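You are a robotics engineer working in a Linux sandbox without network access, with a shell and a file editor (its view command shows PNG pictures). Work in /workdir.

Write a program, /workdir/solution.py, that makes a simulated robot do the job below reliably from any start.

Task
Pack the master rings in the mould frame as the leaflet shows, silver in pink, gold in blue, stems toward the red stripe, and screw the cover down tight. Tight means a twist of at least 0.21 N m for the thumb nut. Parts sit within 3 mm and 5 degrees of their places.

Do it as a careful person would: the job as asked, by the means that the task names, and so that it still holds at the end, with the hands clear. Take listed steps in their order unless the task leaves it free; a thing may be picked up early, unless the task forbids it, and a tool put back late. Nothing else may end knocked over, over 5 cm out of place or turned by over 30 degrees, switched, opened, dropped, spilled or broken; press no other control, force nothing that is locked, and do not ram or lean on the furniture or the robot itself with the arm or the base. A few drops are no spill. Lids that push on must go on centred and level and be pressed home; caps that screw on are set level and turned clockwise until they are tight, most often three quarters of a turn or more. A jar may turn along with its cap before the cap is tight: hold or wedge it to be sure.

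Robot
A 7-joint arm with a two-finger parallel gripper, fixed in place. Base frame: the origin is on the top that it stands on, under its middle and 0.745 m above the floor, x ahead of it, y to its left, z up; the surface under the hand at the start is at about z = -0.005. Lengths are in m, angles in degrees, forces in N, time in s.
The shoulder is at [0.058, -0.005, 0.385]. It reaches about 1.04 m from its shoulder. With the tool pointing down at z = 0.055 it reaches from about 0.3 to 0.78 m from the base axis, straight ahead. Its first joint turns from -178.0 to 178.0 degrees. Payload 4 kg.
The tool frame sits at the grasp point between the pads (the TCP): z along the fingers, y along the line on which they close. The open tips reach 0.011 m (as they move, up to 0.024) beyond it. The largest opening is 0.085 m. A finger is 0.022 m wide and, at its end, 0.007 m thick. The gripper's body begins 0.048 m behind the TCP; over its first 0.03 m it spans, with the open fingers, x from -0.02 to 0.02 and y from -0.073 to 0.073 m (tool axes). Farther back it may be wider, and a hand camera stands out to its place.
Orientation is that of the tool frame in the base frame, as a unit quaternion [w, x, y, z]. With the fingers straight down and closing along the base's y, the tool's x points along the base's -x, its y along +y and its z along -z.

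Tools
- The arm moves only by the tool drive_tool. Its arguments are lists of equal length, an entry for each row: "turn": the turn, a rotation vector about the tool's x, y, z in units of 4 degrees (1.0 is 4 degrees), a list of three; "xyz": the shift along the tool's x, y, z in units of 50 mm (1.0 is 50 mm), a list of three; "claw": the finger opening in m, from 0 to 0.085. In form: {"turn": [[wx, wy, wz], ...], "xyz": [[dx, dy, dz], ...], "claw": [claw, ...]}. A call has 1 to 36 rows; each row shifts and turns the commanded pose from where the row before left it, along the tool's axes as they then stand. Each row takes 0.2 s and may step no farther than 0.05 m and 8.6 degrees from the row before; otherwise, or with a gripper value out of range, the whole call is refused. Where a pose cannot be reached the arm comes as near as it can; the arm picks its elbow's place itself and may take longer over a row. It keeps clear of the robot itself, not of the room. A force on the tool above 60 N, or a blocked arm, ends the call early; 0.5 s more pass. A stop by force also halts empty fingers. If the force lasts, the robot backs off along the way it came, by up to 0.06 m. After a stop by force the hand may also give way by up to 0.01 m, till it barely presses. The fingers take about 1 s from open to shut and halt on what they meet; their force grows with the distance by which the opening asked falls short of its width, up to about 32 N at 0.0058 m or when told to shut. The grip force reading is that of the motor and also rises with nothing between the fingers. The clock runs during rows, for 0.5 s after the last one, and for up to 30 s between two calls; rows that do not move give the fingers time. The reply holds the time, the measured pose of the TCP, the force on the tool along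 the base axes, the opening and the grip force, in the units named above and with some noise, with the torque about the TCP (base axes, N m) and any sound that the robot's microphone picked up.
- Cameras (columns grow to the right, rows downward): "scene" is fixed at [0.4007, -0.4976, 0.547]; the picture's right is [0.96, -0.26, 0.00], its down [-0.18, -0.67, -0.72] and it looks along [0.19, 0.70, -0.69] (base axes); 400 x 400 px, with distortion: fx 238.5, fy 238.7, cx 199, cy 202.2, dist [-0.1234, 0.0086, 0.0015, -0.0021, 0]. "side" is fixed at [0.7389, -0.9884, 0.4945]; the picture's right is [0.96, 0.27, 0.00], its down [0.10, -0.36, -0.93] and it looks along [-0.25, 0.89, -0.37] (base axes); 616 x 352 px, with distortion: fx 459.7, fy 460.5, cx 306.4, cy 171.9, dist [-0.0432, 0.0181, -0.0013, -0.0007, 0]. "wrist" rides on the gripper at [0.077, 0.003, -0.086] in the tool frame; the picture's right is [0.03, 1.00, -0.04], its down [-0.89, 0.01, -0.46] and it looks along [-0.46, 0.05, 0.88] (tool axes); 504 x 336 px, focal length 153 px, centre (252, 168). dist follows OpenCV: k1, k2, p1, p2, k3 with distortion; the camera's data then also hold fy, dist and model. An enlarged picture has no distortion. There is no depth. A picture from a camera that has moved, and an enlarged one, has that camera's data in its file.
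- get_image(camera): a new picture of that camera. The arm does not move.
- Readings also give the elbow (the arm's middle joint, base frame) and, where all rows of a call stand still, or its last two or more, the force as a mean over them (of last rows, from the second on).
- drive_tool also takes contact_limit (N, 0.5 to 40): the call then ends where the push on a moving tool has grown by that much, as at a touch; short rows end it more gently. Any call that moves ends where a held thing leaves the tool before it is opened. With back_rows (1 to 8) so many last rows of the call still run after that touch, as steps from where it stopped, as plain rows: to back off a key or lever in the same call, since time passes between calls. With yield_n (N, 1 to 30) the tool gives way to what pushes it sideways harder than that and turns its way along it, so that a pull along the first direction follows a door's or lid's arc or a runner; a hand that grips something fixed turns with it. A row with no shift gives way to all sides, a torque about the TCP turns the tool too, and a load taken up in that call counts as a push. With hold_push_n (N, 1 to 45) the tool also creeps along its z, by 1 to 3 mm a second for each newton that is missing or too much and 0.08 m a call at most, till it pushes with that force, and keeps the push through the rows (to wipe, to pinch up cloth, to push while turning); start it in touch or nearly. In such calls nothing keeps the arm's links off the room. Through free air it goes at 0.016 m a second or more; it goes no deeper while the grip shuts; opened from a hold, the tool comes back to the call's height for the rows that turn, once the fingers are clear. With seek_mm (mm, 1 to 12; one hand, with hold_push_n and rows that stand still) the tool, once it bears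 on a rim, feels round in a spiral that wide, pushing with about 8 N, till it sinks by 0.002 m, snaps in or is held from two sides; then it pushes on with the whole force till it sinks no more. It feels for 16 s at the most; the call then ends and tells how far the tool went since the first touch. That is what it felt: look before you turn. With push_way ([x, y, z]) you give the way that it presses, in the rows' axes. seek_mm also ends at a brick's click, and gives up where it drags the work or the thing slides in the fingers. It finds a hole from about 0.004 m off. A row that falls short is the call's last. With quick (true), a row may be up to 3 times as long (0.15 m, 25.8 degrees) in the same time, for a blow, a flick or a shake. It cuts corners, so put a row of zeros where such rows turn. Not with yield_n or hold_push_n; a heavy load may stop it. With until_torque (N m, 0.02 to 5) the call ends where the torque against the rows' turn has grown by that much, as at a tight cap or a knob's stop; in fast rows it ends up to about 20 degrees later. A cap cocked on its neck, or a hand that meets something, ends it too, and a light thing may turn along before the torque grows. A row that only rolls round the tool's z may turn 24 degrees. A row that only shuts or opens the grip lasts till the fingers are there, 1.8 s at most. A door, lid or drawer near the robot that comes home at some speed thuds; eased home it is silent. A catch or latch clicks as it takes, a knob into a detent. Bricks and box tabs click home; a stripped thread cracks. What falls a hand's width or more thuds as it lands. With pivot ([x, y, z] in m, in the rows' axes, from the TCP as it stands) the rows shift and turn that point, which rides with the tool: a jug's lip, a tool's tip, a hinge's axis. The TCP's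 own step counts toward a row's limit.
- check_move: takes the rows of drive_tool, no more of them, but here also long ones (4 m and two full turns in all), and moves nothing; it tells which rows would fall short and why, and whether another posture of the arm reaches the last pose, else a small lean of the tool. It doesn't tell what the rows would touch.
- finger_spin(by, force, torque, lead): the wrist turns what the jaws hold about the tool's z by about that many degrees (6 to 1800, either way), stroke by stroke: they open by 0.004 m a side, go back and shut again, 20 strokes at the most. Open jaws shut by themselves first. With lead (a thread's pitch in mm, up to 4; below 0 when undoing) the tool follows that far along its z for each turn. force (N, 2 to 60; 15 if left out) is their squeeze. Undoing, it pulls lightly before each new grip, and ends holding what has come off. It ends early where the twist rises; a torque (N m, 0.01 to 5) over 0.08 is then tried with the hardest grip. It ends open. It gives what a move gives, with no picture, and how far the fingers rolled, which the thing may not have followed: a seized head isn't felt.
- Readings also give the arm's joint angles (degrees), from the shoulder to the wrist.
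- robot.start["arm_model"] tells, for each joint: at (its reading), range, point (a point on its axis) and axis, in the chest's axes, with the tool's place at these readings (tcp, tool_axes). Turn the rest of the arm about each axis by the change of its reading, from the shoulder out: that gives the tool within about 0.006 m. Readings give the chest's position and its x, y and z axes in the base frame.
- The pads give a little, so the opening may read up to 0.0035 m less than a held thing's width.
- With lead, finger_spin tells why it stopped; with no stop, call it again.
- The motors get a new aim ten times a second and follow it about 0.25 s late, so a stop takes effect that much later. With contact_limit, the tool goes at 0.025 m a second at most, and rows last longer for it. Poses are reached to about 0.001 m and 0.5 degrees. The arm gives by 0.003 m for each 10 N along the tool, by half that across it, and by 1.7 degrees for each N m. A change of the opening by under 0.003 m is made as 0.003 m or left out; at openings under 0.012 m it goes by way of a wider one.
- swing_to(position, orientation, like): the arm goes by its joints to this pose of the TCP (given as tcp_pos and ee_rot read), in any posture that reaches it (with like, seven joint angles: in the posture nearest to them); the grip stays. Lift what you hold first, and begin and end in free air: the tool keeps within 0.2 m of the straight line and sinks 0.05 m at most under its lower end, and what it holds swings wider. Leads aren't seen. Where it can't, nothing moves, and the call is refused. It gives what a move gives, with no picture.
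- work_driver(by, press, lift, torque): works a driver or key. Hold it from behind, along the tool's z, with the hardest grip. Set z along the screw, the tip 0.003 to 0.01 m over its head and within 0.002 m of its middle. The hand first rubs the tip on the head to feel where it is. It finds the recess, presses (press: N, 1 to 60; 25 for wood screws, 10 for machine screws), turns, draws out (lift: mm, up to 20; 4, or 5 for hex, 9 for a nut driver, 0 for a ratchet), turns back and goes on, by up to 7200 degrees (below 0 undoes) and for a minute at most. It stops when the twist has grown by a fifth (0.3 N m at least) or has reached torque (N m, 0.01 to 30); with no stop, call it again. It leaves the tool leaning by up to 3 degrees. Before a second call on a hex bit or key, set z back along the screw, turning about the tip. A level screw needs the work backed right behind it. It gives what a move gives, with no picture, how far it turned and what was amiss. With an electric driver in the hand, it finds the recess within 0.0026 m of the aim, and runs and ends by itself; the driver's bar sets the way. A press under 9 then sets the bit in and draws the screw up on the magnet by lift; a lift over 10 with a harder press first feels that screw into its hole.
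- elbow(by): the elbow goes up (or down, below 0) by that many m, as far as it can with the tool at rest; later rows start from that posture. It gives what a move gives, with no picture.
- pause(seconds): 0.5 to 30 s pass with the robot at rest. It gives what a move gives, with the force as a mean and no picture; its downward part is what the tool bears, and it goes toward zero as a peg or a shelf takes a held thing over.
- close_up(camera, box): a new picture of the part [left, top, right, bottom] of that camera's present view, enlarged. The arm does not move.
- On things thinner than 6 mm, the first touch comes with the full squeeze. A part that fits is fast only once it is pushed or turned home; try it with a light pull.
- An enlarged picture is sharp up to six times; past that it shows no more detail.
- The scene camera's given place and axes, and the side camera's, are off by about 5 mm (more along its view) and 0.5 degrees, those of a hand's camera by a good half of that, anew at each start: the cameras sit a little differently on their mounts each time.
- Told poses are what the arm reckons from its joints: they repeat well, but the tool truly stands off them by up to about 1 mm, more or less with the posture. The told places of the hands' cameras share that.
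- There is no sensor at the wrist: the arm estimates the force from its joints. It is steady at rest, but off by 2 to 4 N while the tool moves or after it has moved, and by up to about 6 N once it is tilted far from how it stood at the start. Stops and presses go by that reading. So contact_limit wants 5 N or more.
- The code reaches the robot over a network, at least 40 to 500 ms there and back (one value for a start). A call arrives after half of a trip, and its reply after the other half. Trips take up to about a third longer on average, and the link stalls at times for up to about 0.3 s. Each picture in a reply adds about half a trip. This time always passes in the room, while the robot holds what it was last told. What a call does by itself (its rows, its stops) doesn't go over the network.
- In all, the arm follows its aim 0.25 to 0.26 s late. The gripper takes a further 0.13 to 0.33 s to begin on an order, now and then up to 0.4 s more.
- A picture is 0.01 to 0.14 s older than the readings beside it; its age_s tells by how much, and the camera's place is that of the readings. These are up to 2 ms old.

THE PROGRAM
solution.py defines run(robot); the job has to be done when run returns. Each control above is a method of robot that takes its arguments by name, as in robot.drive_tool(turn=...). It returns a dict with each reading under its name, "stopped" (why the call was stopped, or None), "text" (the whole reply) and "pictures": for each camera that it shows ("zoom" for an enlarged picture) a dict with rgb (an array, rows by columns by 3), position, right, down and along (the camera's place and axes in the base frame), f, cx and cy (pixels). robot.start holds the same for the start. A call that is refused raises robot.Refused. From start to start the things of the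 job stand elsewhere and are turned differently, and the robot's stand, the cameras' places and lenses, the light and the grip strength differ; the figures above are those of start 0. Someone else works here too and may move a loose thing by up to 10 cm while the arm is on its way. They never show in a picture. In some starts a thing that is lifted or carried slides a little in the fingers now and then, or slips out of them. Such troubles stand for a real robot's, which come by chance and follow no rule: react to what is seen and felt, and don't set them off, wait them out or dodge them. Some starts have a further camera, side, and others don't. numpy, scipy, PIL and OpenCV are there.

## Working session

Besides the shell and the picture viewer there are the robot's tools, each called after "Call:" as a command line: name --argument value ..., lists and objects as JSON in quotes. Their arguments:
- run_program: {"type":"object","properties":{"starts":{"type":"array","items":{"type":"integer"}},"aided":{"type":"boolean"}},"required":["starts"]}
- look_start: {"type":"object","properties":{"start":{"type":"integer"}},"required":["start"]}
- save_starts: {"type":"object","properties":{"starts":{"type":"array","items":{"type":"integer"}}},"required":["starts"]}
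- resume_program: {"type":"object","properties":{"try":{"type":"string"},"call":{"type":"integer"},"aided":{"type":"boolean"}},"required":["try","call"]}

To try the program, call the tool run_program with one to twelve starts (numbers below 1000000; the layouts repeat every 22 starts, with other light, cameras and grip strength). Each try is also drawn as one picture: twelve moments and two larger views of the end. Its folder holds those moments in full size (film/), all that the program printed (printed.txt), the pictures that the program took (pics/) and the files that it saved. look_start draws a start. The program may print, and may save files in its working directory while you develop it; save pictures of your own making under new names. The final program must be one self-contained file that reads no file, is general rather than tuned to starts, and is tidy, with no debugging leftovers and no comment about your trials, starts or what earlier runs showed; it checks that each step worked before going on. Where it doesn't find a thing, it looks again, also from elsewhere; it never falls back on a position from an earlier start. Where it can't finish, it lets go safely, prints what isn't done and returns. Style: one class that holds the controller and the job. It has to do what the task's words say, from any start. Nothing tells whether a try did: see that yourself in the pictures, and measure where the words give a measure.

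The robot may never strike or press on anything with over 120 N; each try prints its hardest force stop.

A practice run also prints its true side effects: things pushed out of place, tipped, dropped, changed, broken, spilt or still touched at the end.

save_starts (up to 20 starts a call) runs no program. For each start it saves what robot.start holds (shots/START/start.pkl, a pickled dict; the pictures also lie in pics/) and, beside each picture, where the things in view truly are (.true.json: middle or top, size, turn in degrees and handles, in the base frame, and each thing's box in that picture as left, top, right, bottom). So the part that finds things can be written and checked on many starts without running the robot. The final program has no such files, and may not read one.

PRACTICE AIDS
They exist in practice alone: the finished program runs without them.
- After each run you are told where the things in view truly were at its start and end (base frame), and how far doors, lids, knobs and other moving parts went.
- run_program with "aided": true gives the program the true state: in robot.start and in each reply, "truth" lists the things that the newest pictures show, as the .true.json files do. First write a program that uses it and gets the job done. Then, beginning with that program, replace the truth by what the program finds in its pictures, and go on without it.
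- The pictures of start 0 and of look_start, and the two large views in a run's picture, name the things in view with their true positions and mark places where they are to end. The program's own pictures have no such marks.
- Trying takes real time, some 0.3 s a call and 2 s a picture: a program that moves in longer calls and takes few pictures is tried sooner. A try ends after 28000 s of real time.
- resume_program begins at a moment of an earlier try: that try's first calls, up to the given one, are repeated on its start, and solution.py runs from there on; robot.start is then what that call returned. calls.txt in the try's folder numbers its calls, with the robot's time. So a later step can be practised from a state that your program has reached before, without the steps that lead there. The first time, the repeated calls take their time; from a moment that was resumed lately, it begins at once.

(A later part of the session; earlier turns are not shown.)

View /workdir/tmp/a.png

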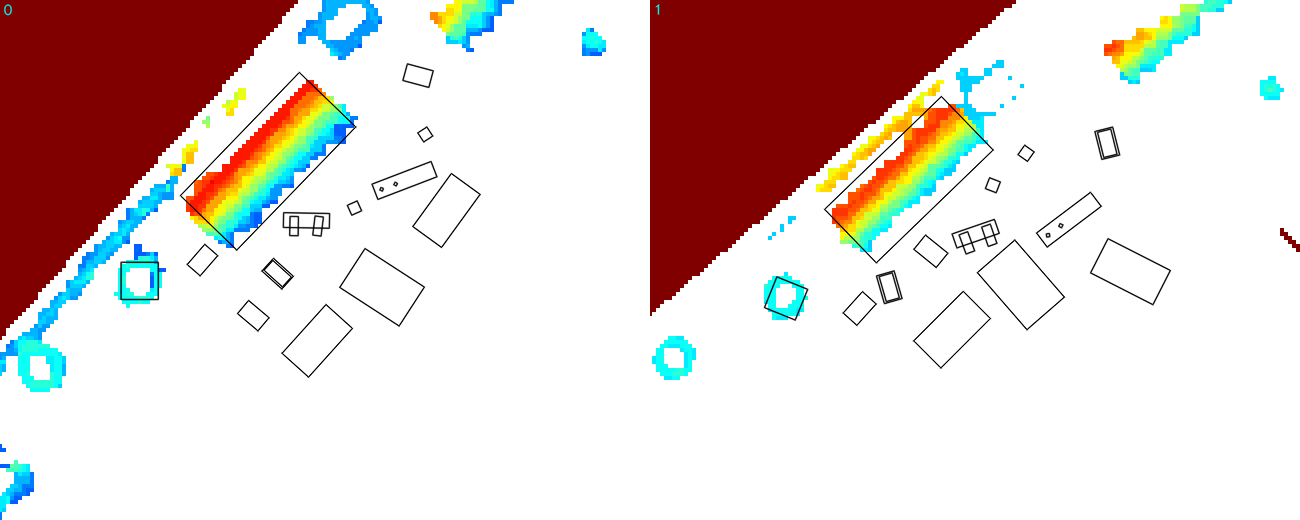

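```bash
cd /workdir && wc -l src/*.py && cat src/00_head.py src/10_shapes.py
```

```text
  153 src/00_head.py
  118 src/10_shapes.py
  295 src/20_vision.py
  132 src/30_motion.py
  131 src/40_paths.py
  136 src/50_survey.py
  213 src/60_finding.py
  253 src/70_handling.py
   53 src/80_job.py
    3 src/99_run.py
 1487 total
"""Packs two master rings in a double mould frame and screws the cover down."""
import itertools
from collections import namedtuple
from types import SimpleNamespace

import cv2
import numpy as np
from numpy.linalg import inv, norm
from scipy import fft, ndimage
from scipy.spatial.transform import Rotation

MM = 1e-3
X, Y, Z = np.eye(3)
DOWN = np.diag([1.0, -1.0, -1.0, 1.0])

# The parts' proportions in mm; their common scale is measured on the base.
# A part's origin is the middle of its top face, and its -y faces the stripe.
SIZE = {
    "base": (184.0, 120.0, 13.0),
    "frame": (170.4, 92.9, 18.4),
    "cover": (170.4, 92.9, 4.6),
    "bed": (44.6, 69.8, 11.5),
    "pad": (44.5, 69.7, 6.6),
    "ring": (22.0, 22.0, 6.0),
    "pin": (7.4, 7.4, 38.6),
    "nut": (28.2, 28.2, 14.5),
    "block": (166.0, 43.0, 15.5),
}
STUD_X, STUD_HEIGHT, PIN_Y, HOLE_DEPTH = 75.6, 41.0, 36.9, 7.4
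WINDOW_X, WINDOW = 31.5, (45.7, 70.9)
RECESS_Y, RECESS, RECESS_DEPTH, STEM = 11.5, 23.7, 6.0, 38.7
KNOB, KNOB_HEIGHT = 23.0, 21.5
ROUND, KEYED, RUBBER = ("pin", "nut"), ("base", "bed", "ring"), ("bed", "pad")
# How high the tops of the parts that wait on rests are over the table.
RAISED = {"pad": 19.0, "ring": 26.0, "pin": 42.0}

# How each kind is held and put in: the turns of the hand on it, the hand's greatest tilt, how
# deep the fingers take it, how high over its seat it meets the mould, and how near to its
# seat it has to get before it is let go (degrees and mm).
Handling = namedtuple("Handling", "yaws tilt depth entry release")
HANDLING = {
    "pin": Handling(range(0, 360, 15), 50, 12.0, HOLE_DEPTH, 2.5),
    "frame": Handling((90, 270), 40, 15.0, STUD_HEIGHT, 3.0),
    "bed": Handling((90, 270), 25, 4.5, 18.4, 15.0),
    "ring": Handling((90, 270), 15, 3.5, RECESS_DEPTH, 5.2),
    "pad": Handling((90, 270), 10, 3.3, 6.9, 5.4),
    "cover": Handling(range(0, 360, 15), 40, 15.0, 22.6, 3.0),
    "nut": Handling(range(0, 360, 15), 50, 9.0, 9.0, 4.0),
}
NUDGES = MM * np.array([(0, 0, 0), (0, 0, 0), (0.6, 0, 0), (-0.6, 0, 0), (0, 0.6, 0), (0, -0.6, 0)])
PITCH = 1.25

# The robot's own measures in m.
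OPEN = 0.085
SHOULDER = np.array([0.06, 0.0, 0.385])
UPPER_ARM, FOREARM, WRIST = 0.4208, 0.3144, 0.3095
NEAREST, FARTHEST = 0.252, 0.728
STAND = (((-0.095, -0.125, 0.06), (0.118, 0.214, 0.1)),
         ((0.015, -0.045, 0.1), (0.105, 0.045, 0.3)),
         ((-0.095, 0.125, 0.1), (-0.03, 0.195, 1.0)))
ELBOW_FENCE = (((1, 0, 0), 0.11), ((1, -0.6, 0), 0.04))

# The grid on which the room is mapped.
CELL, CORNER, CELLS = 0.01, np.array([-0.6, -1.2, -0.04]), (190, 240, 56)


class Job:
    """The controller and the job."""

    class Trouble(Exception):
        """A step did not work out."""

    class Lost(Exception):
        """A part is nowhere to be seen."""

    def __init__(self, robot):
        self.robot = robot
        self.tool = self.joints = self.gap = self.reply = None
        self.note(robot.start)
        self.claw = OPEN
        model, chest = robot.start["arm_model"], self.shift(*robot.start["chest position"])
        chest[:3, :3] = np.transpose(robot.start["chest axes"])
        tool = self.shift(*model["tcp"])
        tool[:3, :3] = Rotation.from_matrix(np.transpose(model["tool_axes"])).as_matrix()
        self.arm = SimpleNamespace(
            at=np.array(model["at"]), limits=np.add(model["range"], (1, -1)).T,
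            points=self.apply(chest, model["point"]), axes=model["axis"] @ chest[:3, :3].T,
            tool=chest @ tool)
        self.lens = self.develop(robot.start["pictures"]["wrist"])
        self.mount = inv(self.tool) @ self.lens.told
        self.correction = np.eye(4)
        self.unit, self.table = MM, -5 * MM
        self.parts, self.rests, self.vacated = [], [], []
        self.base = self.held = self.grip = None
        self.heights = self.field = None
        self.spectra, self.skins = {}, {}

    # ------------------------------------------------------------ geometry

    @staticmethod
    def turn(axis, degrees):
        pose = np.eye(4)
        pose[:3, :3] = cv2.Rodrigues(np.radians(degrees) * np.asarray(axis, float))[0]
        return pose

    @staticmethod
    def shift(x, y, z):
        pose = np.eye(4)
        pose[:3, 3] = x, y, z
        return pose

    @classmethod
    def motion(cls, step):
        """The pose for a shift in mm and a rotation vector in degrees."""
        return cls.shift(*np.multiply(step[:3], MM)) @ cls.turn(step[3:6], 1.0)

    @staticmethod
    def apply(pose, points):
        return np.asarray(points) @ pose[:3, :3].T + pose[:3, 3]

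    @staticmethod
    def rotation_vector(pose):
        return Rotation.from_matrix(pose[:3, :3]).as_rotvec(degrees=True)

    @staticmethod
    def bearing(vector):
        return np.degrees(np.arctan2(vector[1], vector[0]))

    @staticmethod
    def wrap(degrees):
        return (degrees + 180.0) % 360.0 - 180.0

    @classmethod
    def difference(cls, first, second):
        """The distance in m and the angle in degrees between two poses."""
        step = inv(first) @ second
        return norm(step[:3, 3]), norm(cls.rotation_vector(step))

    @classmethod
    def attitude(cls, heading, tilt, roll):
        """The tool pointing down and by tilt toward a heading, its camera side rolled from it."""
        return cls.turn(Z, heading) @ cls.turn(Y, -tilt) @ cls.turn(Z, roll) @ DOWN

    @classmethod
    def above(cls, pose, height):
        return cls.shift(0, 0, height) @ pose

    @classmethod
    def box(cls, pose, low, high):
        """A box as its inverse pose and its half sizes."""
        low, high = np.asarray(low, float), np.asarray(high, float)
        return inv(pose @ cls.shift(*(low + high) / 2)), np.abs(high - low) / 2

    # -------------------------------------------------------------- shapes

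    @staticmethod
    def line(start, end, count):
        """Edge samples, each a point and its tangent."""
        start, along = np.asarray(start, float), np.subtract(end, start)
        steps = (np.arange(count)[:, None] + 0.5) / count
        return np.hstack([start + steps * along,
                          np.tile(along / norm(along), (count, 1))])

    @staticmethod
    def circle(x, y, z, diameter, count, middle=0.0, span=360.0):
        angle = np.radians(middle + span * ((np.arange(count) + 0.5) / count - 0.5))
        cos, sin, zero = np.cos(angle), np.sin(angle), np.zeros(count)
        return np.column_stack([x + diameter / 2 * cos, y + diameter / 2 * sin, z + zero,
                                -sin, cos, zero])

    @classmethod
    def rectangle(cls, x, y, width, length, pitch):
        corners = [np.array([x + i * width / 2, y + j * length / 2, 0.0])
                   for i, j in ((1, -1), (1, 1), (-1, 1), (-1, -1), (1, -1))]
        return np.vstack([cls.line(a, b, max(2, int(norm(b - a) / pitch)))
                          for a, b in zip(corners, corners[1:])])

    @classmethod
    def rod(cls, start, end, diameter, count, eye):
        """The two sides of a rod as seen from the eye."""
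        side = np.cross(np.subtract(end, start), eye - start)
        side *= diameter / 2 / (norm(side) + 1e-9)
        return np.vstack([cls.line(start + s * side, end + s * side, count) for s in (1, -1)])

    def edges(self, kind, eye):
        """Groups of edge samples that a part shows to an eye, in mm in its own frame.

        A ring is too thin and shiny for edges, and shows its middle lines.
        """
        width, length, height = SIZE[kind]
        circle, rectangle = self.circle, self.rectangle
        facing = self.bearing(eye)
        if kind == "base":
            return [rectangle(0, 0, width, length, 6), rectangle(0, -54.3, 175.5, 8.2, 5),
                    np.vstack([circle(0, s * PIN_Y, 0, 8.1, 14) for s in (1, -1)]),
                    np.vstack([circle(s * STUD_X, 0, STUD_HEIGHT, 6.1, 12) for s in (1, -1)])]
        if kind in ("frame", "cover"):
            holes = [circle(s * STUD_X, 0, 0, 9.2, 12) for s in (1, -1)]
            holes += [circle(0, s * PIN_Y, 0, 8.1, 12) for s in (1, -1)]
            groups = [rectangle(0, 0, width, length, 6), np.vstack(holes)]
            windows = [rectangle(s * WINDOW_X, 0, *WINDOW, 5) for s in (1, -1)]
            return groups + windows if kind == "frame" else groups
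        if kind == "bed":
            groove = [self.line((x, -31.2, 0), (x, -1, 0), 12) for x in (2.15, -2.15)]
            return [rectangle(0, 0, width, length, 3), np.vstack(groove),
                    circle(0, RECESS_Y, 0, RECESS, 36, 90, 330)]
        if kind == "ring":
            return [circle(0, 0, -0.6, 19.7, 40, 90, 330),
                    self.line((0, -13, -2.4), (0, 1 - STEM, -2.4), 24)]
        if kind == "nut":
            return [circle(0, 0, 0, width, 48), circle(0, 0, 0, 8.0, 24)]
        if kind == "pin":
            return [circle(0, 0, 0, 5.7, 20),
                    self.rod((0, 0, -2), (0, 0, 2 - height), width, 16, eye)]
        return [rectangle(0, 0, width, length, 3 if kind == "pad" else 5)]

    def extent(self, kind):
        """How far a part reaches from its origin, seen from above."""
        width, length, _ = SIZE[kind]
        return self.unit * {"ring": STEM, "pin": width / 2,
                            "nut": width / 2}.get(kind, np.hypot(width, length) / 2)

    def boxes(self, kind, pose):
        """The boxes that fill a part."""
        x, y, height = np.divide(SIZE[kind], (2, 2, 1))
        spans = [((-x, -y, -height), (x, y, 0))]
        if kind == "base":
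            spans += [((s * STUD_X - 4, -4, 0), (s * STUD_X + 4, 4, STUD_HEIGHT))
                      for s in (1, -1)]
        elif kind == "cover":
            spans.append(((-KNOB / 2, -KNOB / 2, 0), (KNOB / 2, KNOB / 2, KNOB_HEIGHT)))
        elif kind == "ring":
            spans.append(((-1.3, -STEM, -4.3), (1.3, -y, -1.7)))
        elif kind == "frame":
            inner, outer = WINDOW_X - WINDOW[0] / 2, WINDOW_X + WINDOW[0] / 2
            spans = [((-inner, -y, -height), (inner, y, 0))]
            for s in (1, -1):
                spans += [((s * outer, -y, -height), (s * x, y, 0)),
                          ((-x, s * WINDOW[1] / 2, -height), (x, s * y, 0))]
        return [self.box(pose, *np.multiply(span, self.unit)) for span in spans]

    @staticmethod
    def tip(gap):
        """How far the finger tips reach beyond the TCP at an opening."""
        return min(0.024, np.sqrt(0.05715 ** 2 - (gap / 2 - 0.0055) ** 2) - 0.03256)

    @classmethod
    def hand_spans(cls, gap):
        """The hand as boxes in the tool frame; the first six are the fingers' ends."""
        y, tip = gap / 2, cls.tip(gap)
        finger = [((-0.011, y, tip - 0.038), (0.011, y + 0.0075, tip)),
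                  ((-0.007, y + 0.007, tip - 0.04), (0.007, y + 0.014, tip - 0.0065)),
                  ((-0.007, y + 0.014, tip - 0.04), (0.007, y + 0.021, tip - 0.018)),
                  ((-0.02, y * 0.6, tip - 0.065), (0.02, y + 0.03, tip - 0.039))]
        spans = [np.multiply(span, (1, s, 1)) for span in finger for s in (1, -1)]
        reach = 0.062 + y / 4
        return spans + [((-0.02, -reach, -0.095), (0.02, reach, tip - 0.06)),
                        ((-0.04, -0.04, -0.15), (0.04, 0.04, -0.07)),
                        ((-0.068, -0.025, -0.13), (-0.04, 0.025, -0.08)),
                        ((-0.045, -0.045, -0.34), (0.045, 0.045, -0.15)),
                        ((0.04, -0.048, -0.175), (0.085, 0.048, -0.13)),
                        ((0.04, -0.028, -0.13), (0.1, 0.028, -0.075))]

    def scenery(self, without=()):
        """The boxes of the stand and of every known thing that is not in the hand."""
        boxes = [self.box(np.eye(4), *span) for span in STAND] + self.rests
        for part in self.parts:
            if part is not self.held and not any(part is other for other in without):
                boxes += self.boxes(part.kind, part.pose)
        return boxes
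```

```bash
cd /workdir && cat src/20_vision.py src/30_motion.py
```

```text
    # -------------------------------------------------------------- vision

    @staticmethod
    def camera_pose(picture):
        pose = np.eye(4)
        axes = np.column_stack([picture["right"], picture["down"], picture["along"]])
        pose[:3, :3] = Rotation.from_matrix(axes).as_matrix()
        pose[:3, 3] = picture["position"]
        return pose

    def develop(self, picture):
        """Turns a picture of the wrist camera into a view to measure in."""
        rgb = np.asarray(picture["rgb"], np.float32)
        tone = np.sqrt(cv2.GaussianBlur(rgb, (0, 0), 0.8) + 4.0)
        noise = np.median(norm(tone[:, 2:] - tone[:, :-2], axis=2)) / 2
        return SimpleNamespace(rgb=rgb, tone=tone, noise=max(noise, 0.04), f=picture["f"],
                               centre=np.array([picture["cx"], picture["cy"]]) - 0.5,
                               size=np.array(rgb.shape[1::-1]), gap=self.gap,
                               told=self.camera_pose(picture))

    def look(self, points=None):
        """A new view, enlarged as far as it still holds these points."""
        if points is None:
            return self.develop(self.robot.get_image(camera="wrist")["pictures"]["wrist"])
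        size = self.lens.size
        pixels = np.clip(self.project(self.foresee(self.tool), points), 0, size)
        low, high = pixels.min(axis=0), pixels.max(axis=0)
        half = size / 2 * max(((high - low) / size).max(), 1 / 6)
        middle = np.clip((low + high) / 2, half, size - half)
        box = [int(round(side)) for side in np.r_[middle - half, middle + half]]
        return self.develop(self.robot.close_up(camera="wrist", box=box)["pictures"]["zoom"])

    def foresee(self, tool):
        """What the camera would cover with the tool at a pose."""
        return SimpleNamespace(**{**vars(self.lens), "told": tool @ self.mount, "gap": self.gap})

    def around(self, centre, radius):
        return self.circle(*centre, 2 * radius, 16)[:, :3]

    def eye(self, view):
        return view.told @ self.correction

    def tool_in(self, view):
        return view.told @ inv(self.mount)

    def project(self, view, points, eye=None):
        local = self.apply(inv(self.eye(view) if eye is None else eye), points)
        return local[..., :2] / np.maximum(local[..., 2:], 1e-3) * view.f + view.centre

    def homography(self, view, corner, height, pitch):
        """Maps the cells of a level grid to a view's pixels."""
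        grid = np.array([[pitch, 0, corner[0]], [0, pitch, corner[1]], [0, 0, height], [0, 0, 1]])
        lens = np.array([[view.f, 0, view.centre[0]], [0, view.f, view.centre[1]], [0, 0, 1]])
        return lens @ inv(self.eye(view))[:3] @ grid

    def blockers(self, view, part=None):
        """The boxes that may stand between the camera and a part."""
        tool = self.tool_in(view)
        boxes = [self.box(tool, *span) for span in self.hand_spans(view.gap)[:10]]
        if self.held is not None and self.held is not part:
            boxes += self.boxes(self.held.kind, tool @ self.grip)
        return boxes + self.scenery([part])

    def visible(self, view, points, boxes):
        pixels = self.project(view, points)
        seen = np.all((pixels > 3) & (pixels < view.size - 4), axis=1)
        eye = self.eye(view)[:3, 3]
        end = 1 - 2 * MM / norm(points - eye, axis=1)
        for inverse, half in boxes:
            start = self.apply(inverse, eye)
            ray = self.apply(inverse, points) - start + 1e-12
            near = (-np.sign(ray) * (half + 0.7 * MM) - start) / ray
            far = (np.sign(ray) * (half + 0.7 * MM) - start) / ray
            seen &= np.maximum(near.max(axis=1), 0) >= np.minimum(far.min(axis=1), end)
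        return seen

    @staticmethod
    def sample(image, pixels):
        pixels = pixels.astype(np.float32)
        return cv2.remap(image, pixels[..., 0], pixels[..., 1], cv2.INTER_LINEAR,
                         borderMode=cv2.BORDER_REPLICATE)

    def detail(self, view, pose):
        """How many pixels a millimetre covers at a pose."""
        return MM * view.f / max(0.05, self.apply(inv(self.eye(view)), pose[:3, 3])[2])

    def ridges(self, view, pixels, normal, width):
        """How much rows of pixels stand out from what lies to both sides of them."""
        width = max(width, 2.0)
        tone = cv2.GaussianBlur(view.tone, (0, 0), width / 4)
        first, second = (self.sample(tone, pixels) - self.sample(tone, pixels + s * normal[:, None])
                         for s in (width, -width))
        lighter = (first + second).max(axis=2) > 0
        return np.sqrt(np.maximum(0, (first * second).sum(axis=2))) * np.where(lighter, 0.7, 0.15)

    def match_edges(self, view, kind, pose, boxes, reach):
        """Pairs each visible edge sample with the likeliest edge within reach pixels."""
        groups = self.edges(kind, self.apply(inv(pose), self.eye(view)[:3, 3]) / self.unit)
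        model = np.vstack(groups)
        points = self.apply(pose, model[:, :3] * self.unit)
        pixels = self.project(view, points)
        tangent = self.project(view, points + 1e-4 * model[:, 3:] @ pose[:3, :3].T) - pixels
        tangent /= norm(tangent, axis=1, keepdims=True) + 1e-12
        normal = tangent[:, ::-1] * (-1, 1)
        steps = np.arange(-reach - 1, reach + 1.01, 0.5)
        across = pixels[:, None] + steps[:, None] * normal[:, None]
        left, middle, right = (self.sample(view.tone, across + s * tangent[:, None])
                               for s in (-1, 0, 1))
        if kind == "ring":
            slope = self.ridges(view, across[:, 1:-1], normal, 1.8 * self.detail(view, pose))
        else:
            profile = (left + middle + right) / 3
            slope = norm(profile[:, 2:] - profile[:, :-2], axis=2)
        askew = norm(right - left, axis=2)[:, 2:-2] / 2
        before, here, after = slope[:, :-2], slope[:, 1:-1], slope[:, 2:]
        peak = (here >= before) & (here > after) & (here > 2.2 * view.noise) & (here > 1.7 * askew)
        offset = steps[2:-2] + 0.25 * (before - after) / np.minimum(before - 2 * here + after, -1e-6)
        offset = np.where(peak, offset, 1e3)
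        rank = np.sqrt(here) * np.exp(-(offset / reach) ** 2)
        rows, best = np.arange(len(model)), rank.argmax(axis=1)
        seen = self.visible(view, points, boxes)
        return SimpleNamespace(
            model=model[:, :3], normal=normal, seen=seen, miss=np.abs(offset).min(axis=1),
            target=pixels + offset[rows, best][:, None] * normal,
            weight=seen * peak[rows, best] * np.minimum(1, here[rows, best] / (8 * view.noise)),
            group=np.repeat(np.arange(len(groups)), [len(group) for group in groups]))

    def fit(self, sightings, kind, freedom, part=None, reaches=(4, 3, 2, 2), pose=None,
            pivot=None, calibrate=False):
        """Moves a part's model onto its edges in some views, and returns its pose.

        sightings are pairs of a view and the pose that the part seems to have in it.
        freedom holds the expected shifts (mm) and turns (degrees) from pose, along the
        axes of pivot. With calibrate, the scale and the camera's mounting are fitted too.
        """
        views = [view for view, _ in sightings]
        pose = sightings[-1][1] if pose is None else pose
        pivot = pose if pivot is None else pivot
        inner, unit, correction = inv(pivot) @ pose, self.unit, self.correction
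        spread = np.r_[freedom, np.multiply((0.05, 4, 4, 4, 0.5, 0.5, 0.5), calibrate)]
        free = np.flatnonzero(spread)
        boxes = [self.blockers(view, part) for view in views]

        def unpack(state):
            return (pivot @ self.motion(state[:6]) @ inner, unit * (1 + state[6]),
                    correction @ self.motion(state[7:]))

        def misses(state, matches):
            place, scale, mounting = unpack(state)
            return np.concatenate([
                ((self.project(view, self.apply(place, match.model * scale), view.told @ mounting)
                  - match.target) * match.normal).sum(axis=1)
                for view, match in zip(views, matches)])

        def improve(state, matches, tolerance):
            trust = np.concatenate([match.weight for match in matches])
            error = misses(state, matches)
            slopes = np.column_stack([
                (misses(state + 1e-3 * spread * (np.arange(13) == i), matches) - error) / 1e-3
                for i in free])
            for _ in range(4):
                weighted = slopes.T * trust / (1 + (error / tolerance) ** 2)
                step = -np.linalg.solve(weighted @ slopes + np.eye(len(free)),
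                                        weighted @ error + state[free] / spread[free])
                state[free] += step * spread[free]
                error = error + slopes @ step

        found = np.zeros(13)
        if len(views) > 1:
            own = [self.match_edges(view, kind, seeming, blocking, 2)
                   for (view, seeming), blocking in zip(sightings, boxes)]
            for pixels in (100, 10, 2):
                improve(found, own, pixels)
        for reach in reaches:
            pose, self.unit, self.correction = unpack(found)
            improve(found, [self.match_edges(view, kind, pose, blocking, reach)
                            for view, blocking in zip(views, boxes)], 0.3 * reach)
        pose, self.unit, self.correction = unpack(found)
        return pose

    def support(self, view, kind, pose, part=None):
        """For each group of a part's edges: the share found in the view, or nan if hidden."""
        match = self.match_edges(view, kind, pose, self.blockers(view, part), 3)
        found = match.miss < np.clip(0.5 * self.detail(view, pose), 1.0, 2.5)
        shares = []
        for index in range(match.group.max() + 1):
            group = match.group == index
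            seen = match.seen & group
            shares.append(found[seen].mean() if seen.sum() > 0.25 * group.sum() else np.nan)
        return np.array(shares)

    def colour(self, view, pose, points):
        pixels = self.project(view, self.apply(pose, np.asarray(points)[:, :3] * self.unit))
        return self.sample(view.rgb, pixels[None])[0] + 1.0

    def tint(self, view, kind, pose):
        """The log ratios red to green and blue to green of a rubber part or a ring."""
        if kind == "ring":
            points = np.vstack([self.line((0, -14, -2), (0, -36, -2), 30),
                                self.circle(0, 0, 0, 19.7, 50)])
            colours = self.colour(view, pose, points)
            colours = colours[np.argsort(colours.sum(axis=1))[20:]]
        else:
            colours = self.colour(view, pose, self.rectangle(0, 0, 34, 58, 4))
        return np.median(np.log(colours[:, (0, 2)] / colours[:, 1:2]), axis=0)

    def rubber_colour(self, view, pose):
        red, blue = self.tint(view, "pad", pose)
        if blue - red > 0.25:
            return "blue"
        return "pink" if red > 0.2 and blue + red / 2 > -0.18 else None

    def likeness(self, view, kind, pose, part=None):
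        """How well a view shows a part of this kind at this pose, from 0 to 1."""
        shares = self.support(view, kind, pose, part)
        if kind == "base":
            shares = shares[:2]
        if np.isnan(shares).sum() * 2 > len(shares) or (part is None and np.isnan(shares).any()):
            return 0.0
        score = (np.nanmean(shares) + np.nanmin(shares)) / 2
        if kind == "cover" and np.nan_to_num(self.support(view, "frame", pose, part)[2:]).mean() > 0.5:
            return 0.0
        if kind == "pad":
            recess = [np.nan_to_num(self.support(view, "bed", pose @ self.turn(Z, yaw), part)[1:]).mean()
                      for yaw in (0, 180)]
            if max(recess) > 0.5 or self.rubber_colour(view, pose) is None:
                return 0.0
        if kind == "base" and part is None:
            stripe, plate = (np.median(self.colour(view, pose, self.line((-80, y, 0), (80, y, 0), 30)),
                                       axis=0) for y in (-54.3, -20))
            if stripe[0] / stripe[1] < 1.4 * plate[0] / plate[1]:
                return 0.0
        return score

    def templates(self, kind, pitch, cells):
        """The spectra of a part's top edges at all its turns, as doubled-angle fields."""
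        key = kind, pitch, cells, round(self.unit, 5)
        if key not in self.spectra:
            model = np.vstack(self.edges(kind, 1e4 * Z))
            model = model[(np.abs(model[:, 2]) < 3.5) & (model[:, 5] == 0)]
            points, along = model[:, :2] @ (1, 1j), model[:, 3:5] @ (1, 1j)
            if kind == "ring":
                points, along = np.r_[points + 1.1j * along, points - 1.1j * along], np.tile(along, 2)
            points, field = points * self.unit / pitch, along ** 2 / len(along)
            span = 0 if kind in ROUND else 360 if kind in KEYED else 180
            count = max(1, int(np.radians(span) * np.abs(points).max() / 2.5))
            self.spectra = {key: []}
            for yaw in np.arange(count) * span / count:
                spin = np.exp(1j * np.radians(yaw))
                image = np.zeros((cells, cells), np.complex64)
                at = np.round(points * spin)
                np.add.at(image, (at.imag.astype(int), at.real.astype(int)), -field * spin ** 2)
                self.spectra[key].append((yaw, np.conj(fft.fft2(image))))
        return self.spectra[key]

    def detect(self, view, kind, centre, radius, part=None, most=3):
        """Finds parts of a kind whose top is near the height of centre, within radius of it.

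        Returns (likeness, pose) pairs, the best first.
        """
        fine = norm(self.eye(view)[:3, 3] - centre) / view.f < 0.8 * MM and radius < 0.17
        pitch = {"pin": 0.4, "ring": 0.7 if fine else 1.0, "nut": 1.0, "bed": 1.5,
                 "pad": 1.5, "base": 2.0 if part else 3.0}.get(kind, 2.0) * MM
        cells = fft.next_fast_len(int(2 * (radius + self.extent(kind)) / pitch))
        corner = np.asarray(centre[:2]) - pitch * cells / 2
        mapping = self.homography(view, corner, centre[2], pitch)
        flags = cv2.INTER_LINEAR | cv2.WARP_INVERSE_MAP
        shrink = pitch * view.f / norm(self.eye(view)[:3, 3] - centre)
        tone = cv2.GaussianBlur(view.tone, (0, 0), max(0.1, 0.5 * shrink))
        flat = cv2.warpPerspective(tone, mapping, (cells, cells), flags=flags,
                                   borderValue=(np.nan,) * 3)
        down, across = np.nan_to_num(np.gradient(flat, axis=(0, 1)))
        field = ((across + 1j * down) ** 2).sum(axis=2)
        power = cv2.GaussianBlur(np.abs(field), (0, 0), 1.5)
        field /= (np.abs(field) + power) / 2 + (3 * view.noise) ** 2
        spectrum = fft.fft2(ndimage.gaussian_filter(field, 0.7).astype(np.complex64))
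        best, yaws = np.zeros((2, cells, cells), np.float32)
        for yaw, template in self.templates(kind, pitch, cells):
            score = fft.ifft2(spectrum * template).real
            yaws[score > best] = yaw
            best = np.maximum(best, score)
        apart = 2 * int(0.4 * min(SIZE[kind][:2]) * self.unit / pitch) + 1
        rows, columns = np.nonzero((best == ndimage.maximum_filter(best, apart)) & (best > 0.25))
        inside = np.hypot(rows - cells / 2, columns - cells / 2) * pitch <= radius
        rows, columns = rows[inside], columns[inside]
        found = []
        for i in np.argsort(-best[rows, columns])[:most]:
            x, y = corner + pitch * np.array([columns[i], rows[i]])
            pose = self.shift(x, y, centre[2]) @ self.turn(Z, yaws[rows[i], columns[i]])
            rise = 0 if kind in ("pin", "ring") else 15 if kind == "base" and not part else 3
            freedom = (9, 9, rise, 0, 0, 0 if kind in ROUND else 9)
            pose = self.fit([(view, pose)], kind, freedom, part, (max(3, round(2 * shrink)), 3, 2))
            found.append((self.likeness(view, kind, pose, part), pose))
        return sorted(found, key=lambda hit: -hit[0])

    # -------------------------------------------------------------- motion

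    def note(self, reply):
        """Takes in the readings of a reply, and returns why the call stopped, if it did."""
        self.tool = self.shift(*reply["tcp_pos"])
        self.tool[:3, :3] = Rotation.from_quat(np.roll(reply["ee_rot"], -1)).as_matrix()
        self.joints = np.array(reply["joint angles"])
        self.gap = reply["finger_gap"]
        self.reply = reply
        return reply["stopped"]

    def chain(self, joints):
        """The tool's pose, and the joints' points and axes, at these joint angles."""
        pose, points, axes = np.eye(4), [], []
        for point, axis, angle in zip(self.arm.points, self.arm.axes, joints - self.arm.at):
            points.append(self.apply(pose, point))
            axes.append(pose[:3, :3] @ axis)
            hinge = self.turn(axis, angle)
            hinge[:3, 3] = point - hinge[:3, :3] @ point
            pose = pose @ hinge
        return pose @ self.arm.tool, np.array(points), np.array(axes)

    @staticmethod
    def wrist(tool):
        """The way from the shoulder to the wrist."""
        return tool[:3, 3] - WRIST * tool[:3, 2] - SHOULDER

    def posture(self, tool):
        """Joint angles that reach a pose with the elbow up and off the mast, or None."""
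        wrist = self.wrist(tool)
        span = norm(wrist)
        if not NEAREST < span < FARTHEST:
            return None
        bend = np.arccos((span ** 2 - UPPER_ARM ** 2 - FOREARM ** 2) / (2 * UPPER_ARM * FOREARM))
        lean = np.arccos(wrist[2] / span) - np.arcsin(FOREARM * np.sin(bend) / span)
        heading, lean, bend = self.bearing(wrist), np.degrees(lean), np.degrees(bend)
        hand = self.turn(Y, -lean - bend) @ self.turn(Z, -heading) @ tool
        flex, side = np.degrees(np.arccos(np.clip(hand[2, 2], -1, 1))), self.bearing(hand[:, 2])
        if abs(side) > 90:
            flex, side = -flex, self.wrap(side + 180)
        side *= min(1, abs(flex) / 30) ** 2
        roll = self.bearing((-hand[0, 0] - hand[1, 1], hand[0, 1] - hand[1, 0]))
        joints = np.array([heading, lean, 0, bend, -side, flex, self.wrap(side - roll)])
        ease = np.array([1, 1, 0.4, 1, 1, 1, 1])
        for _ in range(25):
            pose, points, axes = self.chain(joints)
            way, limit = min(ELBOW_FENCE, key=lambda fence: fence[1] - points[3] @ fence[0])
            error = np.r_[tool[:3, 3] - pose[:3, 3],
                          WRIST * cv2.Rodrigues(tool[:3, :3] @ pose[:3, :3].T)[0].ravel(),
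                          max(0, limit - points[3] @ way)]
            if norm(error[:6]) < 0.3 * MM and error[6] < 5 * MM:
                return joints
            elbow = np.cross(axes, points[3] - points) @ way * (np.arange(7) < 3) * (error[6] > 0)
            slopes = np.column_stack([np.cross(axes, pose[:3, 3] - points), WRIST * axes, elbow]).T * ease
            step = ease * np.degrees(
                slopes.T @ np.linalg.solve(slopes @ slopes.T + 1e-5 * np.eye(7), error))
            joints = np.clip(joints + step / max(1, np.abs(step).max() / 20), *self.arm.limits)
        return None

    def blend(self, start, end, share):
        rotation = self.rotation_vector(inv(start) @ end)
        return self.shift(*(end - start)[:3, 3] * share) @ start @ self.turn(rotation, share)

    def between(self, start, end, step=0.03, degrees=6.0):
        """The poses after start on the straight way to end."""
        distance, angle = self.difference(start, end)
        count = int(max(distance / step, angle / degrees)) + 1
        return [self.blend(start, end, (index + 1) / count) for index in range(count)]

    def follow(self, poses, **options):
        """Drives through the poses, a row each. Returns why it stopped early, if it did."""
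        for first in range(0, len(poses), 36):
            batch = poses[first:first + 36]
            steps = [inv(a) @ b for a, b in zip([self.tool] + batch, batch)]
            stopped = self.note(self.robot.drive_tool(
                turn=[(self.rotation_vector(step) / 4).tolist() for step in steps],
                xyz=[(step[:3, 3] / 0.05).tolist() for step in steps],
                claw=[self.claw] * len(steps), **options))
            if stopped:
                return stopped
        return None

    def move(self, pose, step=0.03, **options):
        return self.follow(self.between(self.tool, pose, step), **options)

    def feel(self, pose, step=1.5 * MM, force=7):
        """Moves slowly, and tells whether something was touched on the way."""
        return bool(self.move(pose, step, contact_limit=force))

    def settle(self, pose, tolerance=0.2 * MM):
        """Reaches a pose exactly.

        The joints stick in small moves, so each correction repeats the same run-up.
        """
        tips, aim = self.shift(0, 0, self.tip(self.gap)), pose
        aside = self.shift(*self.turn(Z, self.bearing(self.wrist(pose)) + 45)[:3, 0] * 4 * MM)
        for attempt in range(10):
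            over = self.above(aim, 5 * MM)
            detour = aside @ over @ self.turn(Z, 1.5)
            self.follow(self.between(self.tool, detour) + [detour, over, aim])
            miss = inv(self.tool @ tips) @ pose @ tips
            error = max(norm(miss[:3, 3] * (1, 1, 0.4)),
                        norm(self.rotation_vector(miss) * (0.3, 0.3, 1)) * MM)
            if error < tolerance * (1 + attempt / 10):
                return
            aim = self.blend(self.tool, pose, 0.6)

    def set_claw(self, opening):
        self.claw = float(np.clip(opening, 0, OPEN))
        self.follow([self.tool] * 2)

    def swing(self, joints):
        """Goes to a posture by the joints, in short stretches."""
        start = self.joints
        count = int(np.abs((joints - start) * (1, 1, 1, 1, 0.6, 1, 0.25)).max() / 40) + 1
        for via in np.linspace(start, joints, count + 1)[1:]:
            pose = self.chain(via)[0]
            orientation = np.roll(Rotation.from_matrix(pose[:3, :3]).as_quat(), 1)
            try:
                stopped = self.note(self.robot.swing_to(
                    position=pose[:3, 3].tolist(), orientation=orientation.tolist(),
                    like=via.tolist()))
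            except self.robot.Refused:
                stopped = self.move(pose)
            if stopped:
                return stopped
        return self.rest()

    def rest(self):
        """Lets the arm come to a standstill."""
        return self.note(self.robot.pause(seconds=0.5))
```

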